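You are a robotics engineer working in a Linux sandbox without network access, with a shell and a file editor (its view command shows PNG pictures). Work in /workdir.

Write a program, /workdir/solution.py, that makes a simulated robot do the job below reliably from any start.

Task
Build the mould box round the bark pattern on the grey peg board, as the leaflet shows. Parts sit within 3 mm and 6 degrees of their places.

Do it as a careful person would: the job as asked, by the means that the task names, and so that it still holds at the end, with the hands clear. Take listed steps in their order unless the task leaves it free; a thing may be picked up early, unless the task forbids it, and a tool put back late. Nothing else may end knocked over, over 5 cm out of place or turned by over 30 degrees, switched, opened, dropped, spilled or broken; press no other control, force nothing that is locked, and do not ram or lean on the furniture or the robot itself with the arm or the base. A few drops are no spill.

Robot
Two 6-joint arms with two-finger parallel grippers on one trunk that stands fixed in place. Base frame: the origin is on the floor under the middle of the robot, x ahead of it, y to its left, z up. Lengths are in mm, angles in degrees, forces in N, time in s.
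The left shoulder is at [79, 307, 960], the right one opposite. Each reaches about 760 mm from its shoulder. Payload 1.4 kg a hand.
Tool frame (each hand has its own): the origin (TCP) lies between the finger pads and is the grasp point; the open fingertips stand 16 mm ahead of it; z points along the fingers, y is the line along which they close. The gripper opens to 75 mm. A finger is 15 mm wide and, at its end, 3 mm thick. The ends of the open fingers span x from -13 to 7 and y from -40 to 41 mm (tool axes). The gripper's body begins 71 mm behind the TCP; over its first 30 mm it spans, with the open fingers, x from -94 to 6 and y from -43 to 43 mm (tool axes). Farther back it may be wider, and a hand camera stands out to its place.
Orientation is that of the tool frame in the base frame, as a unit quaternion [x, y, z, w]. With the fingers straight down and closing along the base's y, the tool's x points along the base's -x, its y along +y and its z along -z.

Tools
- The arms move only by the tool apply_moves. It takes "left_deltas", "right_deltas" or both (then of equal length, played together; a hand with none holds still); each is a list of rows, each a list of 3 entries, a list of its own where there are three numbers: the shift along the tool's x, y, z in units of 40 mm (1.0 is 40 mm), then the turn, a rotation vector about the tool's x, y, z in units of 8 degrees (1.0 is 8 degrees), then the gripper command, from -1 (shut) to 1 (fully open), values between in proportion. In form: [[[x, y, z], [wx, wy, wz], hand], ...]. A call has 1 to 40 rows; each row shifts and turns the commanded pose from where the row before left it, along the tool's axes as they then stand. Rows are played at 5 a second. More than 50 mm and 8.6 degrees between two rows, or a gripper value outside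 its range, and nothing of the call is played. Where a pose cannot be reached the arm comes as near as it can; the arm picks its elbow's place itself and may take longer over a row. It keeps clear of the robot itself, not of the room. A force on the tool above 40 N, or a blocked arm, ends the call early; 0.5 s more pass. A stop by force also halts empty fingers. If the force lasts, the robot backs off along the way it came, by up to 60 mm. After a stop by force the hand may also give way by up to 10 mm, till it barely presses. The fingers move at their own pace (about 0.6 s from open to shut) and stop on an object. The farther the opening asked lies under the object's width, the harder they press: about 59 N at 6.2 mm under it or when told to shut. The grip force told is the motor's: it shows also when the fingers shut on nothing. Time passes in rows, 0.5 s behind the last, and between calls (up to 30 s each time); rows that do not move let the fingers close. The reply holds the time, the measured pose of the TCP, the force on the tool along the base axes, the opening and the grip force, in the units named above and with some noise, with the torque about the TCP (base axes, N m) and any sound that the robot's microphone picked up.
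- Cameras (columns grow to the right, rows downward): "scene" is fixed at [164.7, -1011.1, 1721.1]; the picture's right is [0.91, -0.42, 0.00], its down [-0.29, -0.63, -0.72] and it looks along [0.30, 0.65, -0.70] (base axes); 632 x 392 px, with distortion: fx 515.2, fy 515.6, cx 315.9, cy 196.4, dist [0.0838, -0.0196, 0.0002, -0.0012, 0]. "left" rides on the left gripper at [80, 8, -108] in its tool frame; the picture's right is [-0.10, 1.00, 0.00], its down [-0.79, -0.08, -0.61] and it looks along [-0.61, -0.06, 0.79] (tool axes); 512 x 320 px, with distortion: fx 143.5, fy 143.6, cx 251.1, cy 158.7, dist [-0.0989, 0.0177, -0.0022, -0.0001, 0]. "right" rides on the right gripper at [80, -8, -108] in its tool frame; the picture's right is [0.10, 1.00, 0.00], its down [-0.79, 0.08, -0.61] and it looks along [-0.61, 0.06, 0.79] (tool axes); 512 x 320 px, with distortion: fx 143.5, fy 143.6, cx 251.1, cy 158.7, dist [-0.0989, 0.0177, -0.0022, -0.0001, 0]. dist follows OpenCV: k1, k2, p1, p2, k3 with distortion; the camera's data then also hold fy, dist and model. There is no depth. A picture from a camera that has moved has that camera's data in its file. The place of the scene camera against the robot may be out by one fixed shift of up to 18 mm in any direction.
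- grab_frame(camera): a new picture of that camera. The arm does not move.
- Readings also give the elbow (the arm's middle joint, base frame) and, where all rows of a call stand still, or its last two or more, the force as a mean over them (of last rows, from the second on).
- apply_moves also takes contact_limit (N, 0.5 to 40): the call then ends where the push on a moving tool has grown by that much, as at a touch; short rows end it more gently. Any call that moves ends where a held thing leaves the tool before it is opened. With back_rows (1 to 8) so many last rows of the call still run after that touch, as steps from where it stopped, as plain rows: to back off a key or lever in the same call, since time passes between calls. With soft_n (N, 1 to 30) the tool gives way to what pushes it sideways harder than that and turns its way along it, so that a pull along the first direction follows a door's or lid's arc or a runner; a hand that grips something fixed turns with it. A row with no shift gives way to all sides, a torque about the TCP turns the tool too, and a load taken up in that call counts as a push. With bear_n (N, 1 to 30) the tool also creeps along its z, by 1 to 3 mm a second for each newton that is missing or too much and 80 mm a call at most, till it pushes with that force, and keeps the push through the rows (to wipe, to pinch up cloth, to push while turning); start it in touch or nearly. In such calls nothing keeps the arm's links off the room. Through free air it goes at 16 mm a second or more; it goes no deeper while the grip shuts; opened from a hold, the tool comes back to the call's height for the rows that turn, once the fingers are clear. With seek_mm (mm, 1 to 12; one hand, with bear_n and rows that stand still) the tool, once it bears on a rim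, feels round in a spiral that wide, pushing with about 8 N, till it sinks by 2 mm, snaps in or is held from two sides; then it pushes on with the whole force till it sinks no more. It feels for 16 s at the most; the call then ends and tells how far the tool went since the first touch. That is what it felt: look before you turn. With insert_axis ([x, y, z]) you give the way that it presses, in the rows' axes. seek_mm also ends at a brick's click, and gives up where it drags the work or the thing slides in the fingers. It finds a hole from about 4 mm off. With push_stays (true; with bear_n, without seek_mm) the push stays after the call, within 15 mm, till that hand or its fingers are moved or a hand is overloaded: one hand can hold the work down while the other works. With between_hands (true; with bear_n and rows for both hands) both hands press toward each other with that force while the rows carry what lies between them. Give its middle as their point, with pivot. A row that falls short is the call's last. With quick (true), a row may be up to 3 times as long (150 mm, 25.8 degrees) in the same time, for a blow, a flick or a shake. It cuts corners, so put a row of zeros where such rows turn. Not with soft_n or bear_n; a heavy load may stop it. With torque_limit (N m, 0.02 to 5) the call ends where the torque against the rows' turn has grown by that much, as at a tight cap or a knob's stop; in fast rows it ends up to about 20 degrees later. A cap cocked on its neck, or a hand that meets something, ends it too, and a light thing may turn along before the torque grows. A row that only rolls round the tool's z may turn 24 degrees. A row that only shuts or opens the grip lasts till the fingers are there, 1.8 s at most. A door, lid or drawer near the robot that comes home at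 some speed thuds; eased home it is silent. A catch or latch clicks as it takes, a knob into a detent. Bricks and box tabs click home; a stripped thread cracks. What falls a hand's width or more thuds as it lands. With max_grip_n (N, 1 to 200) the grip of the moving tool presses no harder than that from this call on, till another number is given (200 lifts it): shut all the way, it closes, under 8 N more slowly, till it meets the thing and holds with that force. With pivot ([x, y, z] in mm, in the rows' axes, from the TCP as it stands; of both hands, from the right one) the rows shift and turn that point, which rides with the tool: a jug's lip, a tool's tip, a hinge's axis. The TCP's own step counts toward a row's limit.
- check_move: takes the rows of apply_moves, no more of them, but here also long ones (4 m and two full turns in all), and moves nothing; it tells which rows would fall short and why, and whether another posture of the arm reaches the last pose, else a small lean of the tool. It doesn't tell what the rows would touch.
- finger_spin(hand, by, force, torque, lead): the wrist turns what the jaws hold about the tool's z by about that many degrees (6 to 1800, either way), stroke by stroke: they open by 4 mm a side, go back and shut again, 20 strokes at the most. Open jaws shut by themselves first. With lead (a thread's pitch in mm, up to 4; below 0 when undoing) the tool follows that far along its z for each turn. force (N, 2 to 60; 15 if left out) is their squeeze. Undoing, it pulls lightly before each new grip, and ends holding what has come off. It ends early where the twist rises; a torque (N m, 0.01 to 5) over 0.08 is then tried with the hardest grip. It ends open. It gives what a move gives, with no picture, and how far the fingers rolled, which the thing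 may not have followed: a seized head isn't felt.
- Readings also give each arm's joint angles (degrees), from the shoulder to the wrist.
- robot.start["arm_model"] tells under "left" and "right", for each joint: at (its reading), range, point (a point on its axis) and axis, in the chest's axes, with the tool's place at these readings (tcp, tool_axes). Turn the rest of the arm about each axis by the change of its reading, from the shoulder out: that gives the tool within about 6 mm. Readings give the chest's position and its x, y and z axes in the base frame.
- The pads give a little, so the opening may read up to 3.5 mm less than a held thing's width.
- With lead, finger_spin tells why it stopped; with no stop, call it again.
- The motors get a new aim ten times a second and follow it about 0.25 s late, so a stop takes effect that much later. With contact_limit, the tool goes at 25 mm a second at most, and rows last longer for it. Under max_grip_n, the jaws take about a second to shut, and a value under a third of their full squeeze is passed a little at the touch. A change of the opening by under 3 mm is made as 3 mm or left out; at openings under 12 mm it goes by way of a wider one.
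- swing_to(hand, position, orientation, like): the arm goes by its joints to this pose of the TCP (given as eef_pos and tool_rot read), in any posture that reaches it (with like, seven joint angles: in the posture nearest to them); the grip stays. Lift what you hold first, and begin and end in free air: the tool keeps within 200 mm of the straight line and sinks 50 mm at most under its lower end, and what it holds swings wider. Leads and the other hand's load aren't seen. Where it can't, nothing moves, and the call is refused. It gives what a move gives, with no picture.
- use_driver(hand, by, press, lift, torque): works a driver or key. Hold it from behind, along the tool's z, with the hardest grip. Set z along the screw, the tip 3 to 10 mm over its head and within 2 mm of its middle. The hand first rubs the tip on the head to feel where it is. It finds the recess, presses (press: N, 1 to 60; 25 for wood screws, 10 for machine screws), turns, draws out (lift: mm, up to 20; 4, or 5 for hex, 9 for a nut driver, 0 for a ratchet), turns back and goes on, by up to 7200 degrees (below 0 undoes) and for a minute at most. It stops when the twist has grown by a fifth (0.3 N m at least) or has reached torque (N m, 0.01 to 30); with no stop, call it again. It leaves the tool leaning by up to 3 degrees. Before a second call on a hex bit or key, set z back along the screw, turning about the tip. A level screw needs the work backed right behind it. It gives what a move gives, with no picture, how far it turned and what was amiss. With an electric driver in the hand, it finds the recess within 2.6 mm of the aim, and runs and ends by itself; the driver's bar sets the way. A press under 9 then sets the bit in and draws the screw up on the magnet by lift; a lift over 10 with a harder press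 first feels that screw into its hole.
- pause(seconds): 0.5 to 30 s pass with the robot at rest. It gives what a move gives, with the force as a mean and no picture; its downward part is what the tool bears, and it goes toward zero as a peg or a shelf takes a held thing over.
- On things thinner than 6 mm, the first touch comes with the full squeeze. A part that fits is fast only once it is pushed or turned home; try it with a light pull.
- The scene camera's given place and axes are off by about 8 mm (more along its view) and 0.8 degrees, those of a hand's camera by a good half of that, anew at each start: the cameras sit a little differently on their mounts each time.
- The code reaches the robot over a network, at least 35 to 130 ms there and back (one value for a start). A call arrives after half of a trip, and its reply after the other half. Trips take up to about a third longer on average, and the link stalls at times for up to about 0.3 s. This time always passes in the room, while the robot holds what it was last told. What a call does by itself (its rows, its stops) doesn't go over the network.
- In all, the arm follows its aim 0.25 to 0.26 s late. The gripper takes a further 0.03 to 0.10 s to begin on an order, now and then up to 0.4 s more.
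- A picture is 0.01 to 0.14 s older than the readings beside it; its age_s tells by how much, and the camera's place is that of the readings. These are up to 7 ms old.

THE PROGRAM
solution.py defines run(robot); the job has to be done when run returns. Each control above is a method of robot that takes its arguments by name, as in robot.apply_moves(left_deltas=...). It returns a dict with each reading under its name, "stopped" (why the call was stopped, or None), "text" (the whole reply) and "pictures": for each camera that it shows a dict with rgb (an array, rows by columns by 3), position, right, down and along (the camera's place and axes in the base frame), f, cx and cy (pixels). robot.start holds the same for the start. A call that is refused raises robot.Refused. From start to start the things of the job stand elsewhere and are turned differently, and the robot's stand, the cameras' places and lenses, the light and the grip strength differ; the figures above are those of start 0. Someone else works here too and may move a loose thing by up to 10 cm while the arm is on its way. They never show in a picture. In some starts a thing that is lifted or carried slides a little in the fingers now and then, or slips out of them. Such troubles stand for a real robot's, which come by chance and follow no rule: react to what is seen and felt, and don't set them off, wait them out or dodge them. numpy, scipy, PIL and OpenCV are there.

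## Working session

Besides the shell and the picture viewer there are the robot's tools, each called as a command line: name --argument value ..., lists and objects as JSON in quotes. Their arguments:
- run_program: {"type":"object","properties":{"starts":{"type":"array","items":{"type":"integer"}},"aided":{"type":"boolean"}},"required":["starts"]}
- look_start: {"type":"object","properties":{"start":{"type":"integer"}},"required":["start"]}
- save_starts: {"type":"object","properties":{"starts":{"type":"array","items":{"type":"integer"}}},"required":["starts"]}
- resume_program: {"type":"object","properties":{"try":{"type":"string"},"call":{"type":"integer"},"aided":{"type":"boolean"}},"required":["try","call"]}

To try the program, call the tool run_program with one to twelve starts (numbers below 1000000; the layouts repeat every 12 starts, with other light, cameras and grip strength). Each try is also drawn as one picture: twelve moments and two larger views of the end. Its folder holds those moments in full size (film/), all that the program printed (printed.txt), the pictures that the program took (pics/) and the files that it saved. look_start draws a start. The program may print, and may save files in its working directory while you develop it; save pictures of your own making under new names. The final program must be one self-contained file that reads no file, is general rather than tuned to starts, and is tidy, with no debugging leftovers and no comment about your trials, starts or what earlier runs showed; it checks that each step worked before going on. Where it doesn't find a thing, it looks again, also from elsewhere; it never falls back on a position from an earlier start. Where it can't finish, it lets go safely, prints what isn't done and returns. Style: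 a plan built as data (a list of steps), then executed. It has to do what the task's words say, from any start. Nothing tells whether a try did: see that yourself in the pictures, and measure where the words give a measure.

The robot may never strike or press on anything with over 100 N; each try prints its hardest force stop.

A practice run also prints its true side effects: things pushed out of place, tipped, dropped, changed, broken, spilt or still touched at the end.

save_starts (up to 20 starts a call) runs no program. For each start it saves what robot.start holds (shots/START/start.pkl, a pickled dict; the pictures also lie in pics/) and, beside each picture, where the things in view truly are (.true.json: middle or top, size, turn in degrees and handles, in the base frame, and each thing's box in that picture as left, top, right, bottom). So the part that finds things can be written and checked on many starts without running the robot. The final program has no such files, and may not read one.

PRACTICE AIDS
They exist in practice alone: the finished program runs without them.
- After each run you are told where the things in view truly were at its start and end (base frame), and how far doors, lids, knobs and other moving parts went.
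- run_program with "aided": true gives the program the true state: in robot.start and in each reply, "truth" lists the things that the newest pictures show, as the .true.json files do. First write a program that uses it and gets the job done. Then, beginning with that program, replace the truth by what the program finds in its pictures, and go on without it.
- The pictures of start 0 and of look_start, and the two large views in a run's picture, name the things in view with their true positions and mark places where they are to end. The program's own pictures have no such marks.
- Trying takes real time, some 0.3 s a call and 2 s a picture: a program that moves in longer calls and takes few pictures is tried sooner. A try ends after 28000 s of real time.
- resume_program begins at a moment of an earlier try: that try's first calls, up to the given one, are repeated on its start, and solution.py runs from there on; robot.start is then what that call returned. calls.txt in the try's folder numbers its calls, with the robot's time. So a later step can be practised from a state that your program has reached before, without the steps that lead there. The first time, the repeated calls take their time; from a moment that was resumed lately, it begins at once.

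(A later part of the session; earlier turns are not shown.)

```bash
cd /workdir && ls && wc -l src/* && cat build.sh && cat src/a_geometry.py src/b_shapes.py
```

```text
all.py
build.sh
cal.py
cal2.py
cal3.py
cal4.py
cal5.py
col.py
debug.txt
det1.py
det2.py
det2r.py
det3.py
dev.py
e1.py
edge.py
edge2.py
ev.sh
fit1.pkl
fit1.py
har.py
hyper.pkl
hyper.py
hyper2.pkl
hyper3.py
lib.py
mock.py
mont.py
pics
pinprof.py
plan_test.py
reloc.py
rep.py
rl.py
runs
shots
show.py
slk.py
solution.py
src
src_bak1
src_bak2
src_bak3
src_bak4
src_bak5
start0
t.py
t2.py
t3.py
t84.py
t85.py
th.pkl
v
vis0.py
vis1.py
x
   184 src/a_geometry.py
   227 src/b_shapes.py
   227 src/c_vision.py
   216 src/d_world.py
   175 src/e_arm.py
   190 src/f_eyes.py
   383 src/g_planning.py
   173 src/h_finding.py
    81 src/i_traffic.py
   408 src/j_job.py
  2264 total
#!/bin/bash
# usage: build.sh [extra files]
cd /workdir; cat src/*.py "$@" > solution.py; python3 -c "import ast;ast.parse(open('solution.py').read())"; wc -l solution.py
"""Builds the mould box of the leaflet on the peg board.

The hand cameras find the parts and fit edge models to them.  Every fit feeds one Kalman
filter that holds the poses of the parts and the errors of both arms, so the arms are
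calibrated while they work.  Lengths are in mm and angles in degrees.
"""
from copy import copy
from dataclasses import dataclass, replace
from functools import cache
from itertools import product

import cv2
import numpy as np
from scipy.optimize import linear_sum_assignment
from scipy.spatial.transform import Rotation

# ---------------------------------------------------------------------------- poses

DEG = np.pi / 180
UP = np.array([0.0, 0.0, 1.0])
EYE = np.eye(4)


class Failure(Exception):
    """An action did not have the result it should have."""


def rx(angle):
    c, s = np.cos(angle * DEG), np.sin(angle * DEG)
    return np.array([[1, 0, 0], [0, c, -s], [0, s, c]])


def ry(angle):
    c, s = np.cos(angle * DEG), np.sin(angle * DEG)
    return np.array([[c, 0, s], [0, 1, 0], [-s, 0, c]])


def rz(angle):
    c, s = np.cos(angle * DEG), np.sin(angle * DEG)
    return np.array([[c, -s, 0], [s, c, 0], [0, 0, 1]])


def pose(place=(0, 0, 0), turn=None):
    T = np.eye(4)
    T[:3, 3] = place
    if turn is not None:
        T[:3, :3] = turn
    return T


def inv(T):
    return pose(-T[:3, :3].T @ T[:3, 3], T[:3, :3].T)


def apply(T, points):
    return np.asarray(points, float) @ T[:3, :3].T + T[:3, 3]


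def shifted(T, shift):
    """T moved along the axes of the frame it is given in."""
    return pose(T[:3, 3] + shift, T[:3, :3])


def raised(T, height):
    return shifted(T, height * UP)


def twist(v):
    """The pose for a shift v[:3] and a rotation vector v[3:]."""
    return pose(v[:3], cv2.Rodrigues(np.asarray(v[3:], float) * DEG)[0])


def untwist(T):
    return np.r_[T[:3, 3], Rotation.from_matrix(T[:3, :3]).as_rotvec() / DEG]


def adjoint(T):
    """Maps a small twist in T's own frame to the frame T is given in."""
    A = np.zeros((6, 6))
    A[:3, :3] = A[3:, 3:] = T[:3, :3]
    A[:3, 3:] = np.cross(T[:3, 3], T[:3, :3].T).T * DEG
    return A


def between(A, B, part):
    return A @ twist(untwist(inv(A) @ B) * part)


def norm(v):
    return np.linalg.norm(v, axis=-1)


def unit(v):
    return v / (norm(v)[..., None] + 1e-12)


def wrapped(angle, period=360):
    return (angle + period / 2) % period - period / 2


def heading(v):
    return np.arctan2(v[..., 1], v[..., 0]) / DEG


def angle_between(a, b):
    return np.arccos(np.clip(unit(a) @ unit(b), -1, 1)) / DEG


def upright(T):
    return T[2, 2] > 0.8


def downward(yaw, pitch):
    """Tool axes for fingers that point down and lean by pitch toward the heading yaw."""
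    return rz(yaw) @ ry(180 - pitch)


# ----------------------------------------------------------------------- kinematics

SIDE = {"right": -1, "left": 1}
UPPER_ARM, FOREARM, WRIST, SHOULDER_OUT, ELBOW_ZERO = 264.0, 252.24, 74.0, 20.0, 13.765
WRIST_TO_TCP = np.array([44.0, 0.0, 166.3])
JOINT_LOW = np.array([-140, -85, 14, -86, -84, -116])
JOINT_HIGH = np.array([140, 115, 170, 86, 84, 116])


def shoulder(hand):
    return np.array([60.0, 300.0 * SIDE[hand], 960.0])


def joint_frames(hand, q):
    """A point on each joint's axis, the axes, and the tool's pose."""
    base, turret = shoulder(hand), rz(q[0])
    upper = base + SHOULDER_OUT * turret[:, 0]
    elbow = upper + UPPER_ARM * turret @ ry(q[1])[:, 2]
    fore = elbow + FOREARM * turret @ ry(q[1] + q[2] - ELBOW_ZERO)[:, 2]
    link = turret @ ry(q[1] + q[2] + q[3])
    wrist = fore + WRIST * link[:, 2]
    R = link @ rx(q[4]) @ rz(q[5])
    points = np.array([base, upper, elbow, fore, wrist, wrist])
    axes = np.array([UP, turret[:, 1], turret[:, 1], turret[:, 1], link[:, 0], R[:, 2]])
    return points, axes, pose(wrist + R @ WRIST_TO_TCP, R)


def forward(hand, q):
    return joint_frames(hand, q)[2]


def inverse(hand, T):
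    """Joint angles for one or many tool poses, and the reach that is left over."""
    R = T[..., :3, :3]
    wrist = T[..., :3, 3] - R @ WRIST_TO_TCP - shoulder(hand)
    turret = heading(wrist)
    c, s = np.cos(turret * DEG)[..., None], np.sin(turret * DEG)[..., None]
    out, across = c * R[..., 0, :] + s * R[..., 1, :], c * R[..., 1, :] - s * R[..., 0, :]
    link = np.arctan2(out[..., 2], R[..., 2, 2]) % (2 * np.pi)
    r = norm(wrist[..., :2]) - SHOULDER_OUT - WRIST * np.sin(link)
    z = wrist[..., 2] - WRIST * np.cos(link)
    span = np.hypot(r, z)
    bend = np.arccos(np.clip((span ** 2 - UPPER_ARM ** 2 - FOREARM ** 2) / (2 * UPPER_ARM * FOREARM), -1, 1))
    upper = np.arctan2(r, z) - np.arctan2(FOREARM * np.sin(bend), UPPER_ARM + FOREARM * np.cos(bend))
    elbow = bend + ELBOW_ZERO * DEG
    q = np.stack([turret * DEG, upper, elbow, link - upper - elbow, np.arcsin(np.clip(-across[..., 2], -1, 1)),
                  np.arctan2(across[..., 0], across[..., 1])], -1) / DEG
    return q, UPPER_ARM + FOREARM - span


def gravity_torques(points, axes, tool):
    R = tool[:3, :3]
    masses = np.array([1.3, 1.0, 0.45, 0.45, 0.35, 0.55])
    places = np.array([(points[1] + points[2]) / 2, (points[2] + points[3]) / 2, points[3], points[4],
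                       points[4] + 30 * R[:, 2], points[4] + R @ [8, 0, 85]])
    carried = np.array([2, 3, 3, 4, 5, 6])[None] > np.arange(6)[:, None]
    levers = ((places[None] - points[:, None]) * (carried * masses)[..., None]).sum(1)
    return (np.cross(levers, -9.81e-3 * UP) * axes).sum(1)


def camera_mount(hand):
    s = SIDE[hand]
    u, _, vt = np.linalg.svd(np.array([[-0.0975 * s, 0.9952, 0], [-0.7865, -0.077 * s, -0.6128],
                                       [-0.6098, -0.0597 * s, 0.7903]]).T)
    return pose([79.85, 7.85 * s, -107.85], u @ vt)


# --------------------------------------------------------------------------- shapes

CONVEX, CONCAVE, SMOOTH, DRAWN = range(4)


def rect(length, width, x=0.0, y=0.0):
    return np.array([[-1, -1], [1, -1], [1, 1], [-1, 1]]) * [length / 2, width / 2] + [x, y]


def circle(diameter, x=0.0, y=0.0, corners=16):
    a = np.arange(corners) * 2 * np.pi / corners
    return np.c_[np.cos(a), np.sin(a)] * diameter / 2 / np.sqrt(np.sinc(2 / corners)) + [x, y]


def prism(outline, z0, z1, trust=(1, 1, 1), smooth=False, frame=EYE):
    """Edges (start, end, two face normals, kind, trust); trust is for top, sides and foot."""
    P = np.array(outline, float)
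    Q = np.roll(P, -1, 0)
    normals = unit(np.c_[(Q - P)[:, 1], (P - Q)[:, 0], np.zeros(len(P))])
    edges = []
    for i, n in enumerate(normals):
        kind = SMOOTH if smooth else CONCAVE if np.cross(normals[i - 1], n)[2] < 0 else CONVEX
        edges += [(np.r_[P[i], z1], np.r_[Q[i], z1], UP, n, CONVEX, trust[0]),
                  (np.r_[P[i], z0], np.r_[P[i], z1], normals[i - 1], n, kind, trust[1]),
                  (np.r_[P[i], z0], np.r_[Q[i], z0], -UP, n, CONVEX, trust[2])]
    R = frame[:3, :3]
    return [(apply(frame, a), apply(frame, b), R @ m, R @ n, k, t) for a, b, m, n, k, t in edges if t]


def spindle(profile):
    """The flanks of a round body, from (diameter, height) pairs that go upward, and the rim of its foot."""
    edges = []
    for (d0, z0), (d1, z1) in zip(profile, profile[1:]):
        low, high = np.c_[circle(d0), np.full(16, z0)], np.c_[circle(d1), np.full(16, z1)]
        normals = unit(np.cross(np.roll(low, -1, 0) - low, high - low))
        edges += [(low[i], high[i], normals[i - 1], normals[i], SMOOTH, 1) for i in range(16)]
        edges += [(low[i - 2], low[i], -UP, normals[i - 1], CONVEX, 1.5) for i in range(0, 16, 2) if z0 == profile[0][1]]
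    return edges


def drawn(outline, z, trust=1.0, frame=EYE):
    """The edges of a mark on a face that looks along the frame's z."""
    P, out = apply(frame, np.c_[outline, np.full(len(outline), z)]), frame[:3, 2]
    return [(a, b, out, np.cross(unit(b - a), out), DRAWN, trust) for a, b in zip(P, np.roll(P, -1, 0))]


def box(length, width, z0, z1, x=0.0, y=0.0):
    return [[x - length / 2, y - width / 2, z0], [x + length / 2, y + width / 2, z1]]


class Shape:
    """Edges for the fit, boxes that stand for the body, and one box for its bulk."""

    def __init__(self, edges, boxes, bulk=None):
        self.start, self.end, self.face, self.other, self.kind, self.trust = map(np.array, zip(*edges))
        self.boxes = np.array(boxes, float)
        self.low, self.high = self.boxes[:, 0].min(0), self.boxes[:, 1].max(0)
        self.middle, self.bulk = (self.low + self.high) / 2, np.array(bulk or [self.low, self.high], float)
        self.corners = np.array(list(product(*zip(self.low, self.high))))
        self.skin = np.concatenate([box_points(b, 9) for b in self.boxes])

    def resting(self, turn):
        """The pose in which it lies, turned so, on the origin; and its size then."""
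        low, high = np.sort(list(product(*self.bulk.T)) @ turn.T, 0)[[0, -1]]
        return pose(-np.r_[(low + high)[:2] / 2, low[2]], turn), np.round(high - low, 1)


def joined(shapes_and_poses):
    """One shape from several that stand square to each other."""
    edges, boxes = [], []
    for shape, T in shapes_and_poses:
        R = T[:3, :3]
        edges += zip(apply(T, shape.start), apply(T, shape.end), shape.face @ R.T, shape.other @ R.T, shape.kind, shape.trust)
        boxes += list(np.sort(apply(pose(T[:3, 3], rz(90 * round(heading(R[:, 0]) / 90))), shape.boxes), 1))
    return Shape(edges, boxes)


def box_points(limits, step):
    """Points on the faces of a box."""
    lines = [np.linspace(a, b, int(np.ceil((b - a) / step)) + 1) for a, b in zip(*limits)]
    P = np.stack(np.meshgrid(*lines), -1).reshape(-1, 3)
    return P[(np.isclose(P, limits[0]) | np.isclose(P, limits[1])).any(1)]


def distance(points, T, boxes):
    """How far each point lies outside the boxes of a shape at T."""
    local = apply(inv(T), points)[:, None]
    outside = np.maximum(boxes[:, 0] - local, local - boxes[:, 1])
    return (norm(np.maximum(outside, 0)) + np.minimum(outside.max(-1), 0)).min(1)


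BOARD_TOP, NOTCH_BOTTOM, LUG, PIN_NECK = 22.0, 54.0, 6.0, 51.0
PEGS = [(-70, -50), (70, -50), (70, 50), (-70, 50)]
SPRUE_HOLE, VENT_HOLE = -22.0, 24.0


def board_shape():
    edges, boxes = prism(rect(210, 169.6), 3.6, BOARD_TOP, (1, 1, 0.5)), [box(210, 170, 3.6, BOARD_TOP)]
    for x, y in PEGS:
        edges += prism(rect(9.5, 9.5, x, y), BOARD_TOP, 43.6, (0.4, 0.6, 0.3))
        boxes.append(box(10, 10, BOARD_TOP, 44, x, y))
    return Shape(edges, boxes, box(210, 170, 0, BOARD_TOP))


def post_shape():
    """The grooves open toward +x and +y."""
    outline = [(-12.6, -15), (15, -15), (15, -5), (8, -5), (8, 5), (15, 5), (15, 15), (5, 15), (5, 8), (-5, 8),
               (-5, 15), (-15, 15), (-15, -12.6)]
    boxes = [[[-14.5, -14.5, 0], [8, 8, 66]], [[-12, -15, 0], [15, -5, 66]], [[-15, -12, 0], [-5, 15, 66]],
             [[5, 5, 0], [15, 15, 66]]]
    socket = drawn(rect(11, 11), 0, 2.0, pose(turn=rx(180)))
    return Shape(prism(outline, 0, 66, (1, 0.6, 0.4)) + socket, boxes)


def notched_wall_shape():
    n, z = 12.6, NOTCH_BOTTOM
    outline = [(-41, 0), (41, 0), (41, 62), (n, 62), (n, z), (-n, z), (-n, 62), (-41, 62)]
    boxes = [box(82, 9, 0, z), [[-41, -4.5, z - 1], [-n, 4.5, 62]], [[n, -4.5, z - 1], [41, 4.5, 62]]]
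    return Shape(prism(outline, -4.5, 4.5, frame=pose(turn=rx(90))), boxes)


def bridge_shape():
    edges = prism(rect(164, 24), LUG, 20, (1, 1, 0.6)) + drawn(circle(20.8, SPRUE_HOLE), 20)
    edges += drawn(circle(12.3, SPRUE_HOLE), 20, 1.5) + drawn(circle(6.4, VENT_HOLE), 20, 1.5)
    return Shape(edges, [box(164, 24, LUG, 20), box(6, 20, 0, LUG, -79), box(6, 20, 0, LUG, 79)])


def pin_shape(head, shaft):
    edges = prism(circle(head), PIN_NECK, 68, smooth=True)
    edges += spindle([(0.55 * shaft, 0.3), (0.84 * shaft, 6), (shaft, 13), (shaft, PIN_NECK)])
    boxes = [box(head * 0.7, head * 0.7, PIN_NECK, 68), box(shaft * 0.7, shaft * 0.7, 0, PIN_NECK + 1)]
    return Shape(edges, boxes, box(head * 0.85, head * 0.85, 0, 68))


def plain_shape(length, width, height):
    return Shape(prism(rect(length, width), 0, height, (1, 1, 0.6)), [box(length, width, 0, height)])


SHAPES = {"board": board_shape(), "pattern": plain_shape(76, 52, 13.4), "post": post_shape(),
          "long wall": plain_shape(122, 9, 62), "notched wall": notched_wall_shape(), "bridge": bridge_shape(),
          "sprue pin": pin_shape(21.3, 11.2), "vent pin": pin_shape(13.5, 5.5),
          "pin block": plain_shape(120, 50, 36), "rack": plain_shape(194, 110, 19.5)}

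SIDES = rx(0), rx(90), ry(90), ry(-90), rx(-90), rx(180)


@dataclass
class Looks:
    """How many there are of a kind; lightness, blueness and redness of its upper face, with their deviations;
    the least turn about z that leaves it looking the same; the sides it may lie on; its height in its holder."""
    count: int
    colour: tuple
    deviation: tuple
    turn: int
    sides: tuple = SIDES[:1]
    holder: float = 0.0

    def match(self, colour):
        light = np.maximum(colour[..., 0], 0.05)
        off = np.stack([np.log(light / self.colour[0]), colour[..., 1] / light - self.colour[1],
                        colour[..., 2] / light - self.colour[2]], -1) / self.deviation
        return 1 / (1 + (norm(off) / 2) ** 4)


LOOKS = {
    "board": Looks(1, (0.62, 0.48, 0), (0.2, 0.07, 0.05), 180),
    "long wall": Looks(2, (1.42, 0.35, 0), (0.17, 0.07, 0.05), 180, SIDES[:3], 6),
    "notched wall": Looks(2, (1.42, 0.35, 0), (0.17, 0.07, 0.05), 180, SIDES, 6),
    "rack": Looks(1, (0.48, -0.3, 0.17), (0.3, 0.1, 0.05), 180),
    "pattern": Looks(1, (0.63, 0.02, 0.25), (0.25, 0.08, 0.06), 180),
    "pin block": Looks(1, (0.71, -0.36, 0.18), (0.17, 0.08, 0.04), 180),
    "bridge": Looks(1, (1.02, -0.25, 0.09), (0.15, 0.07, 0.04), 360, SIDES[:2] + SIDES[4:]),
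    "post": Looks(4, (0.85, 0.35, 0), (0.55, 0.09, 0.05), 360, SIDES),
    "sprue pin": Looks(1, (0.6, -0.85, 1.4), (0.4, 0.3, 0.4), 15, SIDES),
    "vent pin": Looks(1, (0.95, -0.68, -0.25), (0.35, 0.2, 0.09), 15, SIDES, 5),
}


@cache
def rests(kind):
    """A kind's poses on each of its sides, centred over the origin, grouped by the size they then have."""
    sizes, known = {}, set()
    for side, quarter in product(LOOKS[kind].sides, (0, 90, 180, 270)):
        T, size = SHAPES[kind].resting(rz(quarter) @ side)
        look = min(tuple(np.rint(9 * T[:3, :3] @ rz(angle)).ravel()) for angle in range(0, 360, LOOKS[kind].turn))
        if size[0] >= size[1] and look not in known:
            known.add(look)
            sizes.setdefault(tuple(size), []).append(T)
    return list(sizes.items())


@cache
def twins(kind):
    """The poses, in a kind's own frame, in which it fills the same room but looks different; its own comes first."""
    poses = rests(kind)[0][1]
    return [inv(poses[0]) @ T for T in poses]


# A finger's outline as its camera sees it: tool x, distance outward from the pad, tool z.
FINGER_INNER = np.array([[-4.0, 0.3, 16.3], [-12.2, 0.2, 7.6], [-17.5, 0.4, 2.0], [-22.8, 0.8, -3.6],
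                         [-30.8, 1.5, -11.7], [-38.2, 2.0, -20.6], [-42.5, 2.2, -26.8]])
FINGER_OUTER = np.array([[6.8, 2.6, 15.5], [6.9, 3.7, 7.2], [6.9, 4.9, -0.3], [7.0, 7.4, -10.7], [7.0, 9.0, -17.3],
                         [7.1, 12.9, -26.0], [7.1, 16.2, -34.0], [7.2, 21.1, -45.3], [7.3, 23.0, -53.3], [7.3, 24.2, -60.0]])


def finger_outlines(opening):
    return [[(line + [0, opening / 2, 0]) * [1, side, 1] for line in (FINGER_INNER, FINGER_OUTER)]
            for side in (-1, 1)]


def hand_boxes(opening):
    """Boxes that stand for a hand in another camera's way."""
    fingers = [box(8 - front, 2 * thick + opening, z0, z1, (front + 8) / 2)
               for front, thick, z0, z1 in ((-14, 5, 5, 18), (-26, 8, -8, 5), (-44, 14, -28, -8), (-80, 25, -71, -28))]
    return np.array(fingers + [box(104, 100, -210, -71, -44), box(60, 60, -150, -90, 80)])


def fingers_shape(opening):
    """The outline of both fingers, in the tool's frame."""
    toward, edges = unit(np.array([1.0, 0, -1])), []
    for side, (inner, outer) in zip((-1, 1), finger_outlines(opening)):
        for line, out in ((inner, -side), (outer[:-1], side)):
            edges += [(a, b, toward, np.array([0, out, 0]), DRAWN, 1) for a, b in zip(line, line[1:])]
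        edges.append((inner[0], outer[0], toward, UP, DRAWN, 1))
    return Shape(edges, [box(1, 1, 900, 901)])
```

```bash
cd /workdir && cat src/c_vision.py src/d_world.py
```

```text
# --------------------------------------------------------------------------- vision


def sample(image, uv):
    uv = uv.astype(np.float32)
    return cv2.remap(image, uv[..., 0], uv[..., 1], cv2.INTER_CUBIC, borderMode=cv2.BORDER_REPLICATE)


def blur(image, sigma):
    return cv2.GaussianBlur(image, (0, 0), sigma)


class View:
    """One picture of a hand's camera, with its colours measured against the table's."""

    def __init__(self, picture, arm):
        self.lens = {key: picture[key] for key in ("f", "fy", "cx", "cy", "dist")}
        self.rgb = np.asarray(picture["rgb"])
        self.arm, self.joints, self.lag, self.opening = arm, arm.joints, arm.lag, arm.opening
        self.free, self.free_between, self.colour, self.hands, self.tensors = None, None, None, [], {}

    def project(self, points):
        lens = self.lens
        k1, k2, p1, p2, k3 = lens["dist"]
        depth = np.maximum(points[..., 2], 1.0)
        x, y = np.clip(points[..., 0] / depth, -6, 6), np.clip(points[..., 1] / depth, -6, 6)
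        r = x * x + y * y
        scale = 1 + r * (k1 + r * (k2 + r * k3))
        return np.stack([lens["f"] * (x * scale + 2 * p1 * x * y + p2 * (r + 2 * x * x)) + lens["cx"],
                         lens["fy"] * (y * scale + p1 * (r + 2 * y * y) + 2 * p2 * x * y) + lens["cy"]], -1)

    def shows(self, points, mask=None):
        """Pixels of points in the camera's frame, and which of them the hand leaves free."""
        uv = self.project(points)
        mask = self.free if mask is None else mask
        pixel = np.clip(np.rint(uv), 0, [mask.shape[1] - 1, mask.shape[0] - 1]).astype(int)
        return uv, mask[pixel[..., 1], pixel[..., 0]] & (points[..., 2] > 15)

    def mask_hand(self, mount):
        """Marks the pixels that the hand covers, and those of its near finger faces alone."""
        to_camera, half = inv(mount), self.opening / 2
        masks = np.zeros((2,) + self.rgb.shape[:2], np.uint8)
        body = [[7, -half - 24, -58], [7, half + 24, -58], [-10, half + 24, -150], [-10, -half - 24, -150]]
        for side, (inner, outer) in zip((-1, 1), finger_outlines(self.opening)):
            rim = [[7, side * half, -60], [7, side * half, 16]]
            for mask, outlines in zip(masks, ([np.r_[inner[::-1], outer], np.r_[rim, outer]], [np.r_[rim, outer]])):
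                for outline in outlines + [np.array(body)]:
                    dense = np.concatenate([np.linspace(a, b, 4) for a, b in zip(outline, np.roll(outline, -1, 0))])
                    cv2.fillPoly(mask, [np.rint(self.project(apply(to_camera, dense))).astype(np.int32)], 1)
        masks[:, :1] = masks[:, -1:] = masks[:, :, :1] = masks[:, :, -1:] = 1
        self.free, self.free_between = (cv2.dilate(m, np.ones((5, 5), np.uint8)) == 0 for m in masks)

    def balance(self, wood):
        """Channels: lightness, blueness and redness; the table reads about (1, 0, 0)."""
        r, g, b = np.moveaxis(self.rgb.astype(np.float32) / np.float32(wood), -1, 0)
        self.colour = np.dstack([(r + g + b) / 3, b - r, 1.5 * (r + 0.4 * b - 1.4 * g)])

    def edge_map(self, scale):
        """The colour gradient's structure tensor at a scale in pixels."""
        if scale not in self.tensors:
            smooth = blur(self.colour, scale)
            gain = np.hypot(scale, 1.0) * 2.5 / 8
            gx, gy = cv2.Sobel(smooth, -1, 1, 0) * gain, cv2.Sobel(smooth, -1, 0, 1) * gain
            self.tensors[scale] = np.dstack([(gx * gx).sum(-1), (gx * gy).sum(-1), (gy * gy).sum(-1)])
        return self.tensors[scale]


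def hidden(eye, points, boxes, grow):
    """Which points lie behind one of the boxes, seen from the eye."""
    rays = points - eye
    rays = np.where(abs(rays) < 1e-9, 1e-9, rays)
    a, b = (boxes[:, None, 0] - grow - eye) / rays, (boxes[:, None, 1] + grow - eye) / rays
    enter, leave = np.minimum(a, b).max(-1), np.maximum(a, b).min(-1)
    return ((enter < leave) & (enter < 1) & (leave > 0)).any(0)


@dataclass
class Sight:
    """A view, what may stand in its way (poses in its frame, with boxes), and the pixels that count."""
    view: View
    blockers: list
    mask: np.ndarray = None


@dataclass
class EdgePoints:
    edge: np.ndarray
    place: np.ndarray
    uv: np.ndarray
    normal: np.ndarray
    trust: np.ndarray

    def __len__(self):
        return len(self.edge)


def edge_points(sight, shape, T):
    """Points about 2 px apart on the edges that the view shows of a shape at T (camera frame)."""
    view, eye = sight.view, inv(T)[:3, 3]
    toward = unit(eye - (shape.start + shape.end) / 2)
    front, also = (toward * shape.face).sum(1) > 0, (toward * shape.other).sum(1) > 0
    edges = np.nonzero(np.choose(shape.kind, [front | also, front & also, front ^ also, front]))[0]
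    span = shape.end[edges] - shape.start[edges]
    middle = apply(T, shape.start[edges] + span / 2)
    pixels = np.clip(norm(view.project(middle + 0.01 * span @ T[:3, :3].T) - view.project(middle)) * 100, 0.01, 300)
    margin = np.where((shape.kind[edges] == DRAWN) | (norm(span) < 5), 0, 1.0)
    counts = np.rint(np.maximum(pixels - 2 * margin, 0) / 2 + 0.2).astype(int)
    owner = np.repeat(np.arange(len(edges)), counts)
    rank = np.arange(len(owner)) - np.repeat(np.cumsum(counts) - counts, counts)
    part = (margin[owner] + (rank + 0.5) / counts[owner] * (pixels - 2 * margin)[owner]) / pixels[owner]
    places = shape.start[edges][owner] + part[:, None] * span[owner]
    uv, seen = view.shows(apply(T, places), sight.mask)
    seen &= ~hidden(eye, places, shape.boxes, -0.3)
    for place, boxes in sight.blockers:
        relative = inv(place) @ T
        seen &= ~hidden(apply(relative, eye), apply(relative, places), boxes, 0.2)
    edge, places, uv = edges[owner][seen], places[seen], uv[seen]
    along = unit(view.project(apply(T, places + 0.1 * unit(span[owner][seen]))) - uv)
    return EdgePoints(edge, places, uv, np.c_[along[:, 1], -along[:, 0]], shape.trust[edge])


def pixel_jacobian(view, T, places):
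    """How the pixels of places move with a twist of the shape in its own frame."""
    uv = view.project(apply(T, places))
    return np.stack([(view.project(apply(T @ twist(e * 1e-3), places)) - uv) * 1e3 for e in np.eye(6)], -1)


def edge_scores(view, points, shifts, scale):
    """How well the points lie on edges of the picture, for each set of pixel shifts."""
    uv = (points.uv + shifts).astype(np.float32)
    xx, xy, yy = np.moveaxis(cv2.remap(view.edge_map(scale), uv[..., 0], uv[..., 1], cv2.INTER_LINEAR), -1, 0)
    nx, ny = points.normal.T
    across = np.maximum(xx * nx * nx + 2 * xy * nx * ny + yy * ny * ny, 0)
    strength = np.sqrt(across)
    return (strength / (strength + 0.12) * (across / (xx + yy + 1e-5)) ** 2) @ points.trust / points.trust.sum()


def search_pose(sights, shape, poses, spread, rng):
    """The move of a shape, drawn from the spread (a covariance), that suits all views; and how wide the search began."""
    root, total, move, widest = np.linalg.cholesky(spread + 1e-9 * np.eye(6)), np.zeros(6), EYE, 0.0
    for width in (1.5, 0.7, 0.35, 0.17, 0.08):
        draws = np.r_[np.zeros((1, 6)), rng.normal(size=(1200, 6)) * width]
        scores, count, coarsest = 0, 0, 0
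        for sight, T in zip(sights, poses):
            points = edge_points(sight, shape, T @ move)
            if len(points) >= 8:
                J = pixel_jacobian(sight.view, T @ move, points.place) @ root
                blurred = width * np.median(norm(np.einsum("ni,nij->nj", points.normal, J)))
                scale = 0.7 if blurred < 3 else 1.4 if blurred < 7 else 2.8
                shifts = (draws @ J.reshape(-1, 6).T).reshape(len(draws), -1, 2)
                scores += edge_scores(sight.view, points, shifts, scale) * np.sqrt(len(points))
                count, coarsest = count + np.sqrt(len(points)), max(coarsest, blurred)
        widest = max(widest, coarsest)
        if coarsest < 0.5:
            break
        best = draws[np.argmax(scores / count - 0.002 * norm(total + draws) ** 2)]
        move, total = move @ twist(root @ best), total + best
    return move, widest


def edge_offsets(view, points, reach):
    """For each point, the offsets along its normal of the three strongest colour edges."""
    steps = np.arange(-reach - 1, reach + 1.01, 0.5)
    line = points.uv[:, None] + steps[None, :, None] * points.normal[:, None]
    along = points.normal[:, None, ::-1] * [1, -1]
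    profile = sum(sample(view.colour, line + k * along) for k in (-0.8, 0, 0.8)) / 3
    slope = norm(profile[:, 2:] - profile[:, :-2])
    inner = slope[:, 1:-1]
    peaks = np.where((inner >= slope[:, :-2]) & (inner > slope[:, 2:]), inner, 0)
    order, rows = np.argsort(-peaks, 1)[:, :3], np.arange(len(points))[:, None]
    a, b, c = slope[rows, order], slope[rows, order + 1], slope[rows, order + 2]
    offsets = steps[order + 2] + 0.5 * np.clip(0.5 * (a - c) / np.minimum(a - 2 * b + c, -1e-9), -1, 1)
    strength = peaks[rows, order]
    return offsets, np.where(strength > np.maximum(0.4 * strength[:, :1], 0.02), strength, 0)


@dataclass
class Fit:
    """A shape's pose in a camera's frame, with the edges' evidence as a quadratic about it."""
    pose: np.ndarray
    information: np.ndarray
    gradient: np.ndarray
    support: float
    points: EdgePoints
    weights: np.ndarray

    @property
    def merit(self):
        """The share of the edges that the picture bears out, less for only a few."""
        return self.support * len(self.points) / (len(self.points) + 6)


def fit_pose(sight, shape, expected, spread):
    """Fits a shape to the view's edges near its expected pose; None if too little shows."""
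    rng, best = np.random.default_rng(0), None
    for attempt in range(6):
        move, width = search_pose([sight], shape, [expected], spread, rng)
        fit = refine_pose(sight, shape, expected @ move, expected, spread)
        if fit and (best is None or fit.merit > best.merit):
            best = fit
        if width < 4 + 3 * attempt or best and best.merit > 0.68:
            break
    return best


def refine_pose(sight, shape, T, expected, spread):
    view, prior = sight.view, np.linalg.inv(2 * spread + 1e-8 * np.eye(6))
    for reach in (2.5, 1.5, 1.5):
        points = edge_points(sight, shape, T)
        if len(points) < 8:
            return None
        offsets, strength = edge_offsets(view, points, reach)
        J = np.einsum("ni,nij->nj", points.normal, pixel_jacobian(view, T, points.place))
        variance = 0.3 ** 2 + 0.25 ** 2 * np.bincount(points.edge)[points.edge] / 2
        away, step, rows = untwist(inv(expected) @ T), np.zeros(6), np.arange(len(points))
        for limit in (reach, 0.8 * reach, 1.1):
            misses = np.where(strength > 0, (J @ step)[:, None] - offsets, 9)
            nearest = abs(misses).argmin(1)
            errors, found = misses[rows, nearest], strength[rows, nearest]
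            weights = np.maximum(1 - (errors / limit) ** 2, 0) ** 2 * found ** 2 / (found ** 2 + 0.05 ** 2)
            scaled = J * (weights * points.trust / variance)[:, None]
            change = -np.linalg.solve(scaled.T @ J + prior, scaled.T @ errors + prior @ (away + step))
            step, errors = step + change, errors + J @ change
        T = T @ twist(step)
    return Fit(T, scaled.T @ J, scaled.T @ errors, weights @ points.trust / points.trust.sum(), points, weights)


# ---------------------------------------------------------------------- world model

TABLE_HEIGHT = 740.0
# How far a joint's command leads before the joint overcomes its friction.
PLAY = np.array([0.28, 0.8, 0.6, 0.48, 0.46, 0.4])
# An arm's true joint angles differ from the readings by: a fixed offset, sag under gravity, backlash against
# the motion, backlash with gravity, a share of the angle itself, flex under a push, and a rest that changes
# with the posture.
ERROR_MEAN = np.array([[0.08, 0.82, -0.66, -0.41, 0.2, 0.5], [0, -0.01, 0.09, 0.27, 0.04, 0],
                       [-0.16, -0.04, -0.01, -0.02, -0.07, -0.04], [0, 0, 0, 0.08, 0.05, 0.18],
                       [0, 0.58, 0.27, 0.11, -0.19, 0], [-0.06, -0.1, -0.07, -0.06, -0.06, -0.04], [0, 0, 0, 0, 0, 0]])
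ERROR_SPREAD = np.array([[0.6, 0.3, 0.4, 2.4, 1.9, 2.3], [0, 0.015, 0.025, 0.06, 0.1, 0],
                         [0.02, 0.02, 0.01, 0.01, 0.02, 0.02], [0, 0, 0, 0.04, 0.03, 0.05],
                         [0.1, 0.15, 0.15, 0.15, 0.15, 0.05], [0.04, 0.04, 0.03, 0.03, 0.04, 0.03],
                         [0.08, 0.07, 0.06, 0.09, 0.1, 0.09]])
JITTER = np.array([0.06, 0.03, 0.03, 0.05, 0.04, 0.04])
# Its shoulder is a little off and tilted, and this largely cancels the joints' errors at the fingertips.
BASE_MEAN, BASE_SPREAD = [-2.3, 0, 0, 0, -0.8, 0], [11, 4, 0.7, 0.1, 0.12, 0.05]
USUAL_JOINTS, TIP_SPREAD = np.array([0.0, 35, 80, 55, 0, 0]), 6.0
MOUNT_SPREAD = [3.5, 4, 6, 0.4, 0.4, 0.4]
FIT_FLOOR = np.diag(np.square([0.15, 0.15, 0.15, 0.05, 0.05, 0.05]))


@dataclass(eq=False)
class Thing:
    """A part or fixture; its pose is kept against its parent: a thing, an arm, or None for the table.

    seat: the pose that it is known to sit in.  misses: the last views in a row that failed to show it.
    votes: the evidence for each of its twins; None until it is first found.
    """
    kind: str
    slot: slice
    local: np.ndarray = None
    parent: object = None
    seat: np.ndarray = None
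    lost: bool = True
    misses: int = 0
    votes: np.ndarray = None

    @property
    def shape(self):
        return SHAPES[self.kind]

    @property
    def held(self):
        return isinstance(self.parent, Arm)

    def edge_on(self, view):
        """Whether the view's own hand holds it by its faces, so that the view cannot show it slide."""
        return self.parent is view.arm and "wall" in self.kind and view.opening < 20

    @property
    def stands(self):
        return not self.lost and not self.held and (self.parent is None or self.parent.stands)


class World:
    """A Kalman filter over the table's height, the arms' errors and the things' poses."""

    def __init__(self):
        self.state, self.cover = np.zeros(0), np.zeros((0, 0))
        self.table_slot = self.allot([0], [4])
        self.arm_slot = {hand: self.allot(ERROR_MEAN.ravel(), ERROR_SPREAD.ravel()) for hand in SIDE}
        self.base_slot = {hand: self.allot(BASE_MEAN, BASE_SPREAD) for hand in SIDE}
        self.mount_slot = {hand: self.allot(np.zeros(6), MOUNT_SPREAD) for hand in SIDE}
        self.last_joints = {hand: np.zeros(6) for hand in SIDE}
        self.things = []
        for hand in SIDE:
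            T, J = self.locate_tool(hand, USUAL_JOINTS, np.zeros(6))
            H = (adjoint(inv(T)) @ J)[:3]
            self.cover -= self.cover @ H.T @ np.linalg.solve(H @ self.cover @ H.T + TIP_SPREAD ** 2 * np.eye(3), H @ self.cover)

    def allot(self, mean, spread):
        size = len(self.state)
        self.state = np.r_[self.state, mean]
        self.cover = np.pad(self.cover, (0, len(mean)))
        self.cover[size:, size:] = np.diag(np.square(spread))
        return slice(size, len(self.state))

    def add(self, kind):
        self.things.append(Thing(kind, self.allot(np.zeros(6), np.zeros(6)), EYE))

    def put(self, thing, T, spread, parent=None):
        """Starts a thing afresh at T; spread is six deviations in its own frame, or a covariance."""
        thing.parent, thing.local = parent, inv(self.locate(parent)[0]) @ T
        thing.seat, thing.lost, thing.misses = None, False, 0
        self.state[thing.slot] = self.cover[thing.slot] = self.cover[:, thing.slot] = 0
        self.loosen(thing, spread)

    def loosen(self, thing, spread):
        spread = np.asarray(spread, float)
        self.cover[thing.slot, thing.slot] += spread if spread.ndim == 2 else np.diag(spread ** 2)

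    def riders(self, thing):
        """Everything that sits on a thing, or on something that does."""
        return [item for rider in self.things if rider.parent is thing for item in [rider] + self.riders(rider)]

    def assembly(self, thing):
        """A thing with all that is seated on it, and their joint shape."""
        group = [thing] + [rider for rider in self.riders(thing) if rider.seat is not None]
        return group, joined([(item.shape, self.relative(item, thing)[0]) for item in group]) if group[1:] else thing.shape

    def of_kind(self, *kinds):
        return [thing for thing in self.things if thing.kind in kinds]

    @property
    def table(self):
        return TABLE_HEIGHT + self.state[self.table_slot][0]

    def mount(self, hand):
        return camera_mount(hand) @ twist(self.state[self.mount_slot[hand]])

    def base(self, hand):
        """Takes poses of the arm as it is built to where they truly are."""
        return pose(shoulder(hand)) @ twist(self.state[self.base_slot[hand]]) @ pose(-shoulder(hand))

    def offsets(self, hand):
        return self.state[self.arm_slot[hand]][:6]

    def joint_errors(self, hand, joints, lag):
        """True joint angles less the readings, and the factors of the error terms in them."""
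        torque = gravity_torques(*joint_frames(hand, joints))
        factors = np.array([np.ones(6), torque, np.tanh(lag / 0.15), np.tanh(torque / 0.05),
                            np.sin((joints - USUAL_JOINTS) * DEG), lag - np.clip(lag, -PLAY, PLAY), np.ones(6)])
        return (factors * self.state[self.arm_slot[hand]].reshape(-1, 6)).sum(0), factors

    def locate_tool(self, hand, joints, lag):
        errors, factors = self.joint_errors(hand, joints, lag)
        points, axes, T = joint_frames(hand, joints + errors)
        screws = adjoint(self.base(hand)) @ np.c_[np.cross(points, axes) * DEG, axes].T
        J = np.zeros((6, len(self.state)))
        J[:, self.arm_slot[hand]] = np.tile(screws, len(factors)) * factors.ravel()
        J[:, self.base_slot[hand]] = adjoint(self.base(hand) @ pose(shoulder(hand)))
        return self.base(hand) @ T, J

    def locate(self, item):
        """The pose of the table, a thing, a hand or a view's camera, and its Jacobian by the state."""
        if item is None:
            J = np.zeros((6, len(self.state)))
            J[2, self.table_slot] = 1
            return pose(self.table * UP), J
        if isinstance(item, Thing):
            T, J = self.locate(item.parent)
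            T = T @ item.local @ twist(self.state[item.slot])
            J[:, item.slot] += adjoint(T)
        elif isinstance(item, View):
            hand = item.arm.hand
            T, J = self.locate_tool(hand, item.joints, item.lag)
            T = T @ self.mount(hand)
            J[:, self.mount_slot[hand]] += adjoint(T)
        else:
            T, J = self.locate_tool(item.hand, item.joints, item.lag)
        return T, J

    def pose(self, item):
        return self.locate(item)[0]

    def relative(self, item, frame):
        """The item's pose in the frame, and the Jacobian of its twist in its own axes."""
        (A, JA), (B, JB) = self.locate(item), self.locate(frame)
        return inv(B) @ A, adjoint(inv(A)) @ (JA - JB)

    def spread(self, item, frame):
        J = self.relative(item, frame)[1]
        return J @ self.cover @ J.T

    def begin(self, view):
        """Lets the posture's share of the arm's error change before a new picture is used."""
        hand = view.arm.hand
        rest = slice(self.arm_slot[hand].stop - 6, self.arm_slot[hand].stop)
        kept = np.exp(-norm(view.joints - self.last_joints[hand]) / 60)
        kept = np.minimum(kept, np.sqrt(1 - (JITTER / ERROR_SPREAD[-1]) ** 2))
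        self.last_joints[hand] = view.joints
        self.state[rest] *= kept
        self.cover[rest] *= kept[:, None]
        self.cover[:, rest] *= kept
        self.cover[rest, rest] += np.diag((1 - kept ** 2) * ERROR_SPREAD[-1] ** 2)

    def blockers(self, view, but):
        to_camera = inv(self.pose(view))
        return view.hands + [(to_camera @ self.pose(thing), thing.shape.boxes) for thing in self.things
                             if thing not in but and (thing.stands or thing.held)]

    def absorb(self, item, view, fit, doubt=0.0):
        """Updates the state with a fit of the item, unless the fit is too surprising; doubt is a covariance."""
        soften = np.linalg.inv(np.eye(6) + fit.information @ (FIT_FLOOR + doubt))
        return self.update(item, view, fit.pose, soften @ fit.information, soften @ fit.gradient, 30)

    def fasten(self, thing, seat, play):
        """Notes that a thing sits in a seat of its parent, with this much play."""
        thing.seat = seat
        self.update(thing, thing.parent, seat, np.diag(1 / np.square(play)), np.zeros(6), np.inf)

    def update(self, item, frame, measured, information, gradient, gate):
        values, vectors = np.linalg.eigh((information + information.T) / 2)
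        roots, rows = np.sqrt(values[values > 1e-5]), vectors[:, values > 1e-5].T
        before = self.state.copy()
        for _ in range(3):
            T, J = self.relative(item, frame)
            residual = roots * (rows @ untwist(inv(measured) @ T)) + rows @ gradient / roots
            H = roots[:, None] * (rows @ J)
            innovation = H @ (self.state - before) - residual
            weight = np.linalg.inv(H @ self.cover @ H.T + np.eye(len(roots)))
            gain = self.cover @ H.T @ weight
            self.state = before + gain @ innovation
        if innovation @ weight @ innovation > gate:
            self.state = before
            return False
        self.cover -= gain @ H @ self.cover
        self.cover = (self.cover + self.cover.T) / 2
        for thing in self.things:
            thing.local = thing.local @ twist(self.state[thing.slot])
            self.state[thing.slot] = 0
        return True
```

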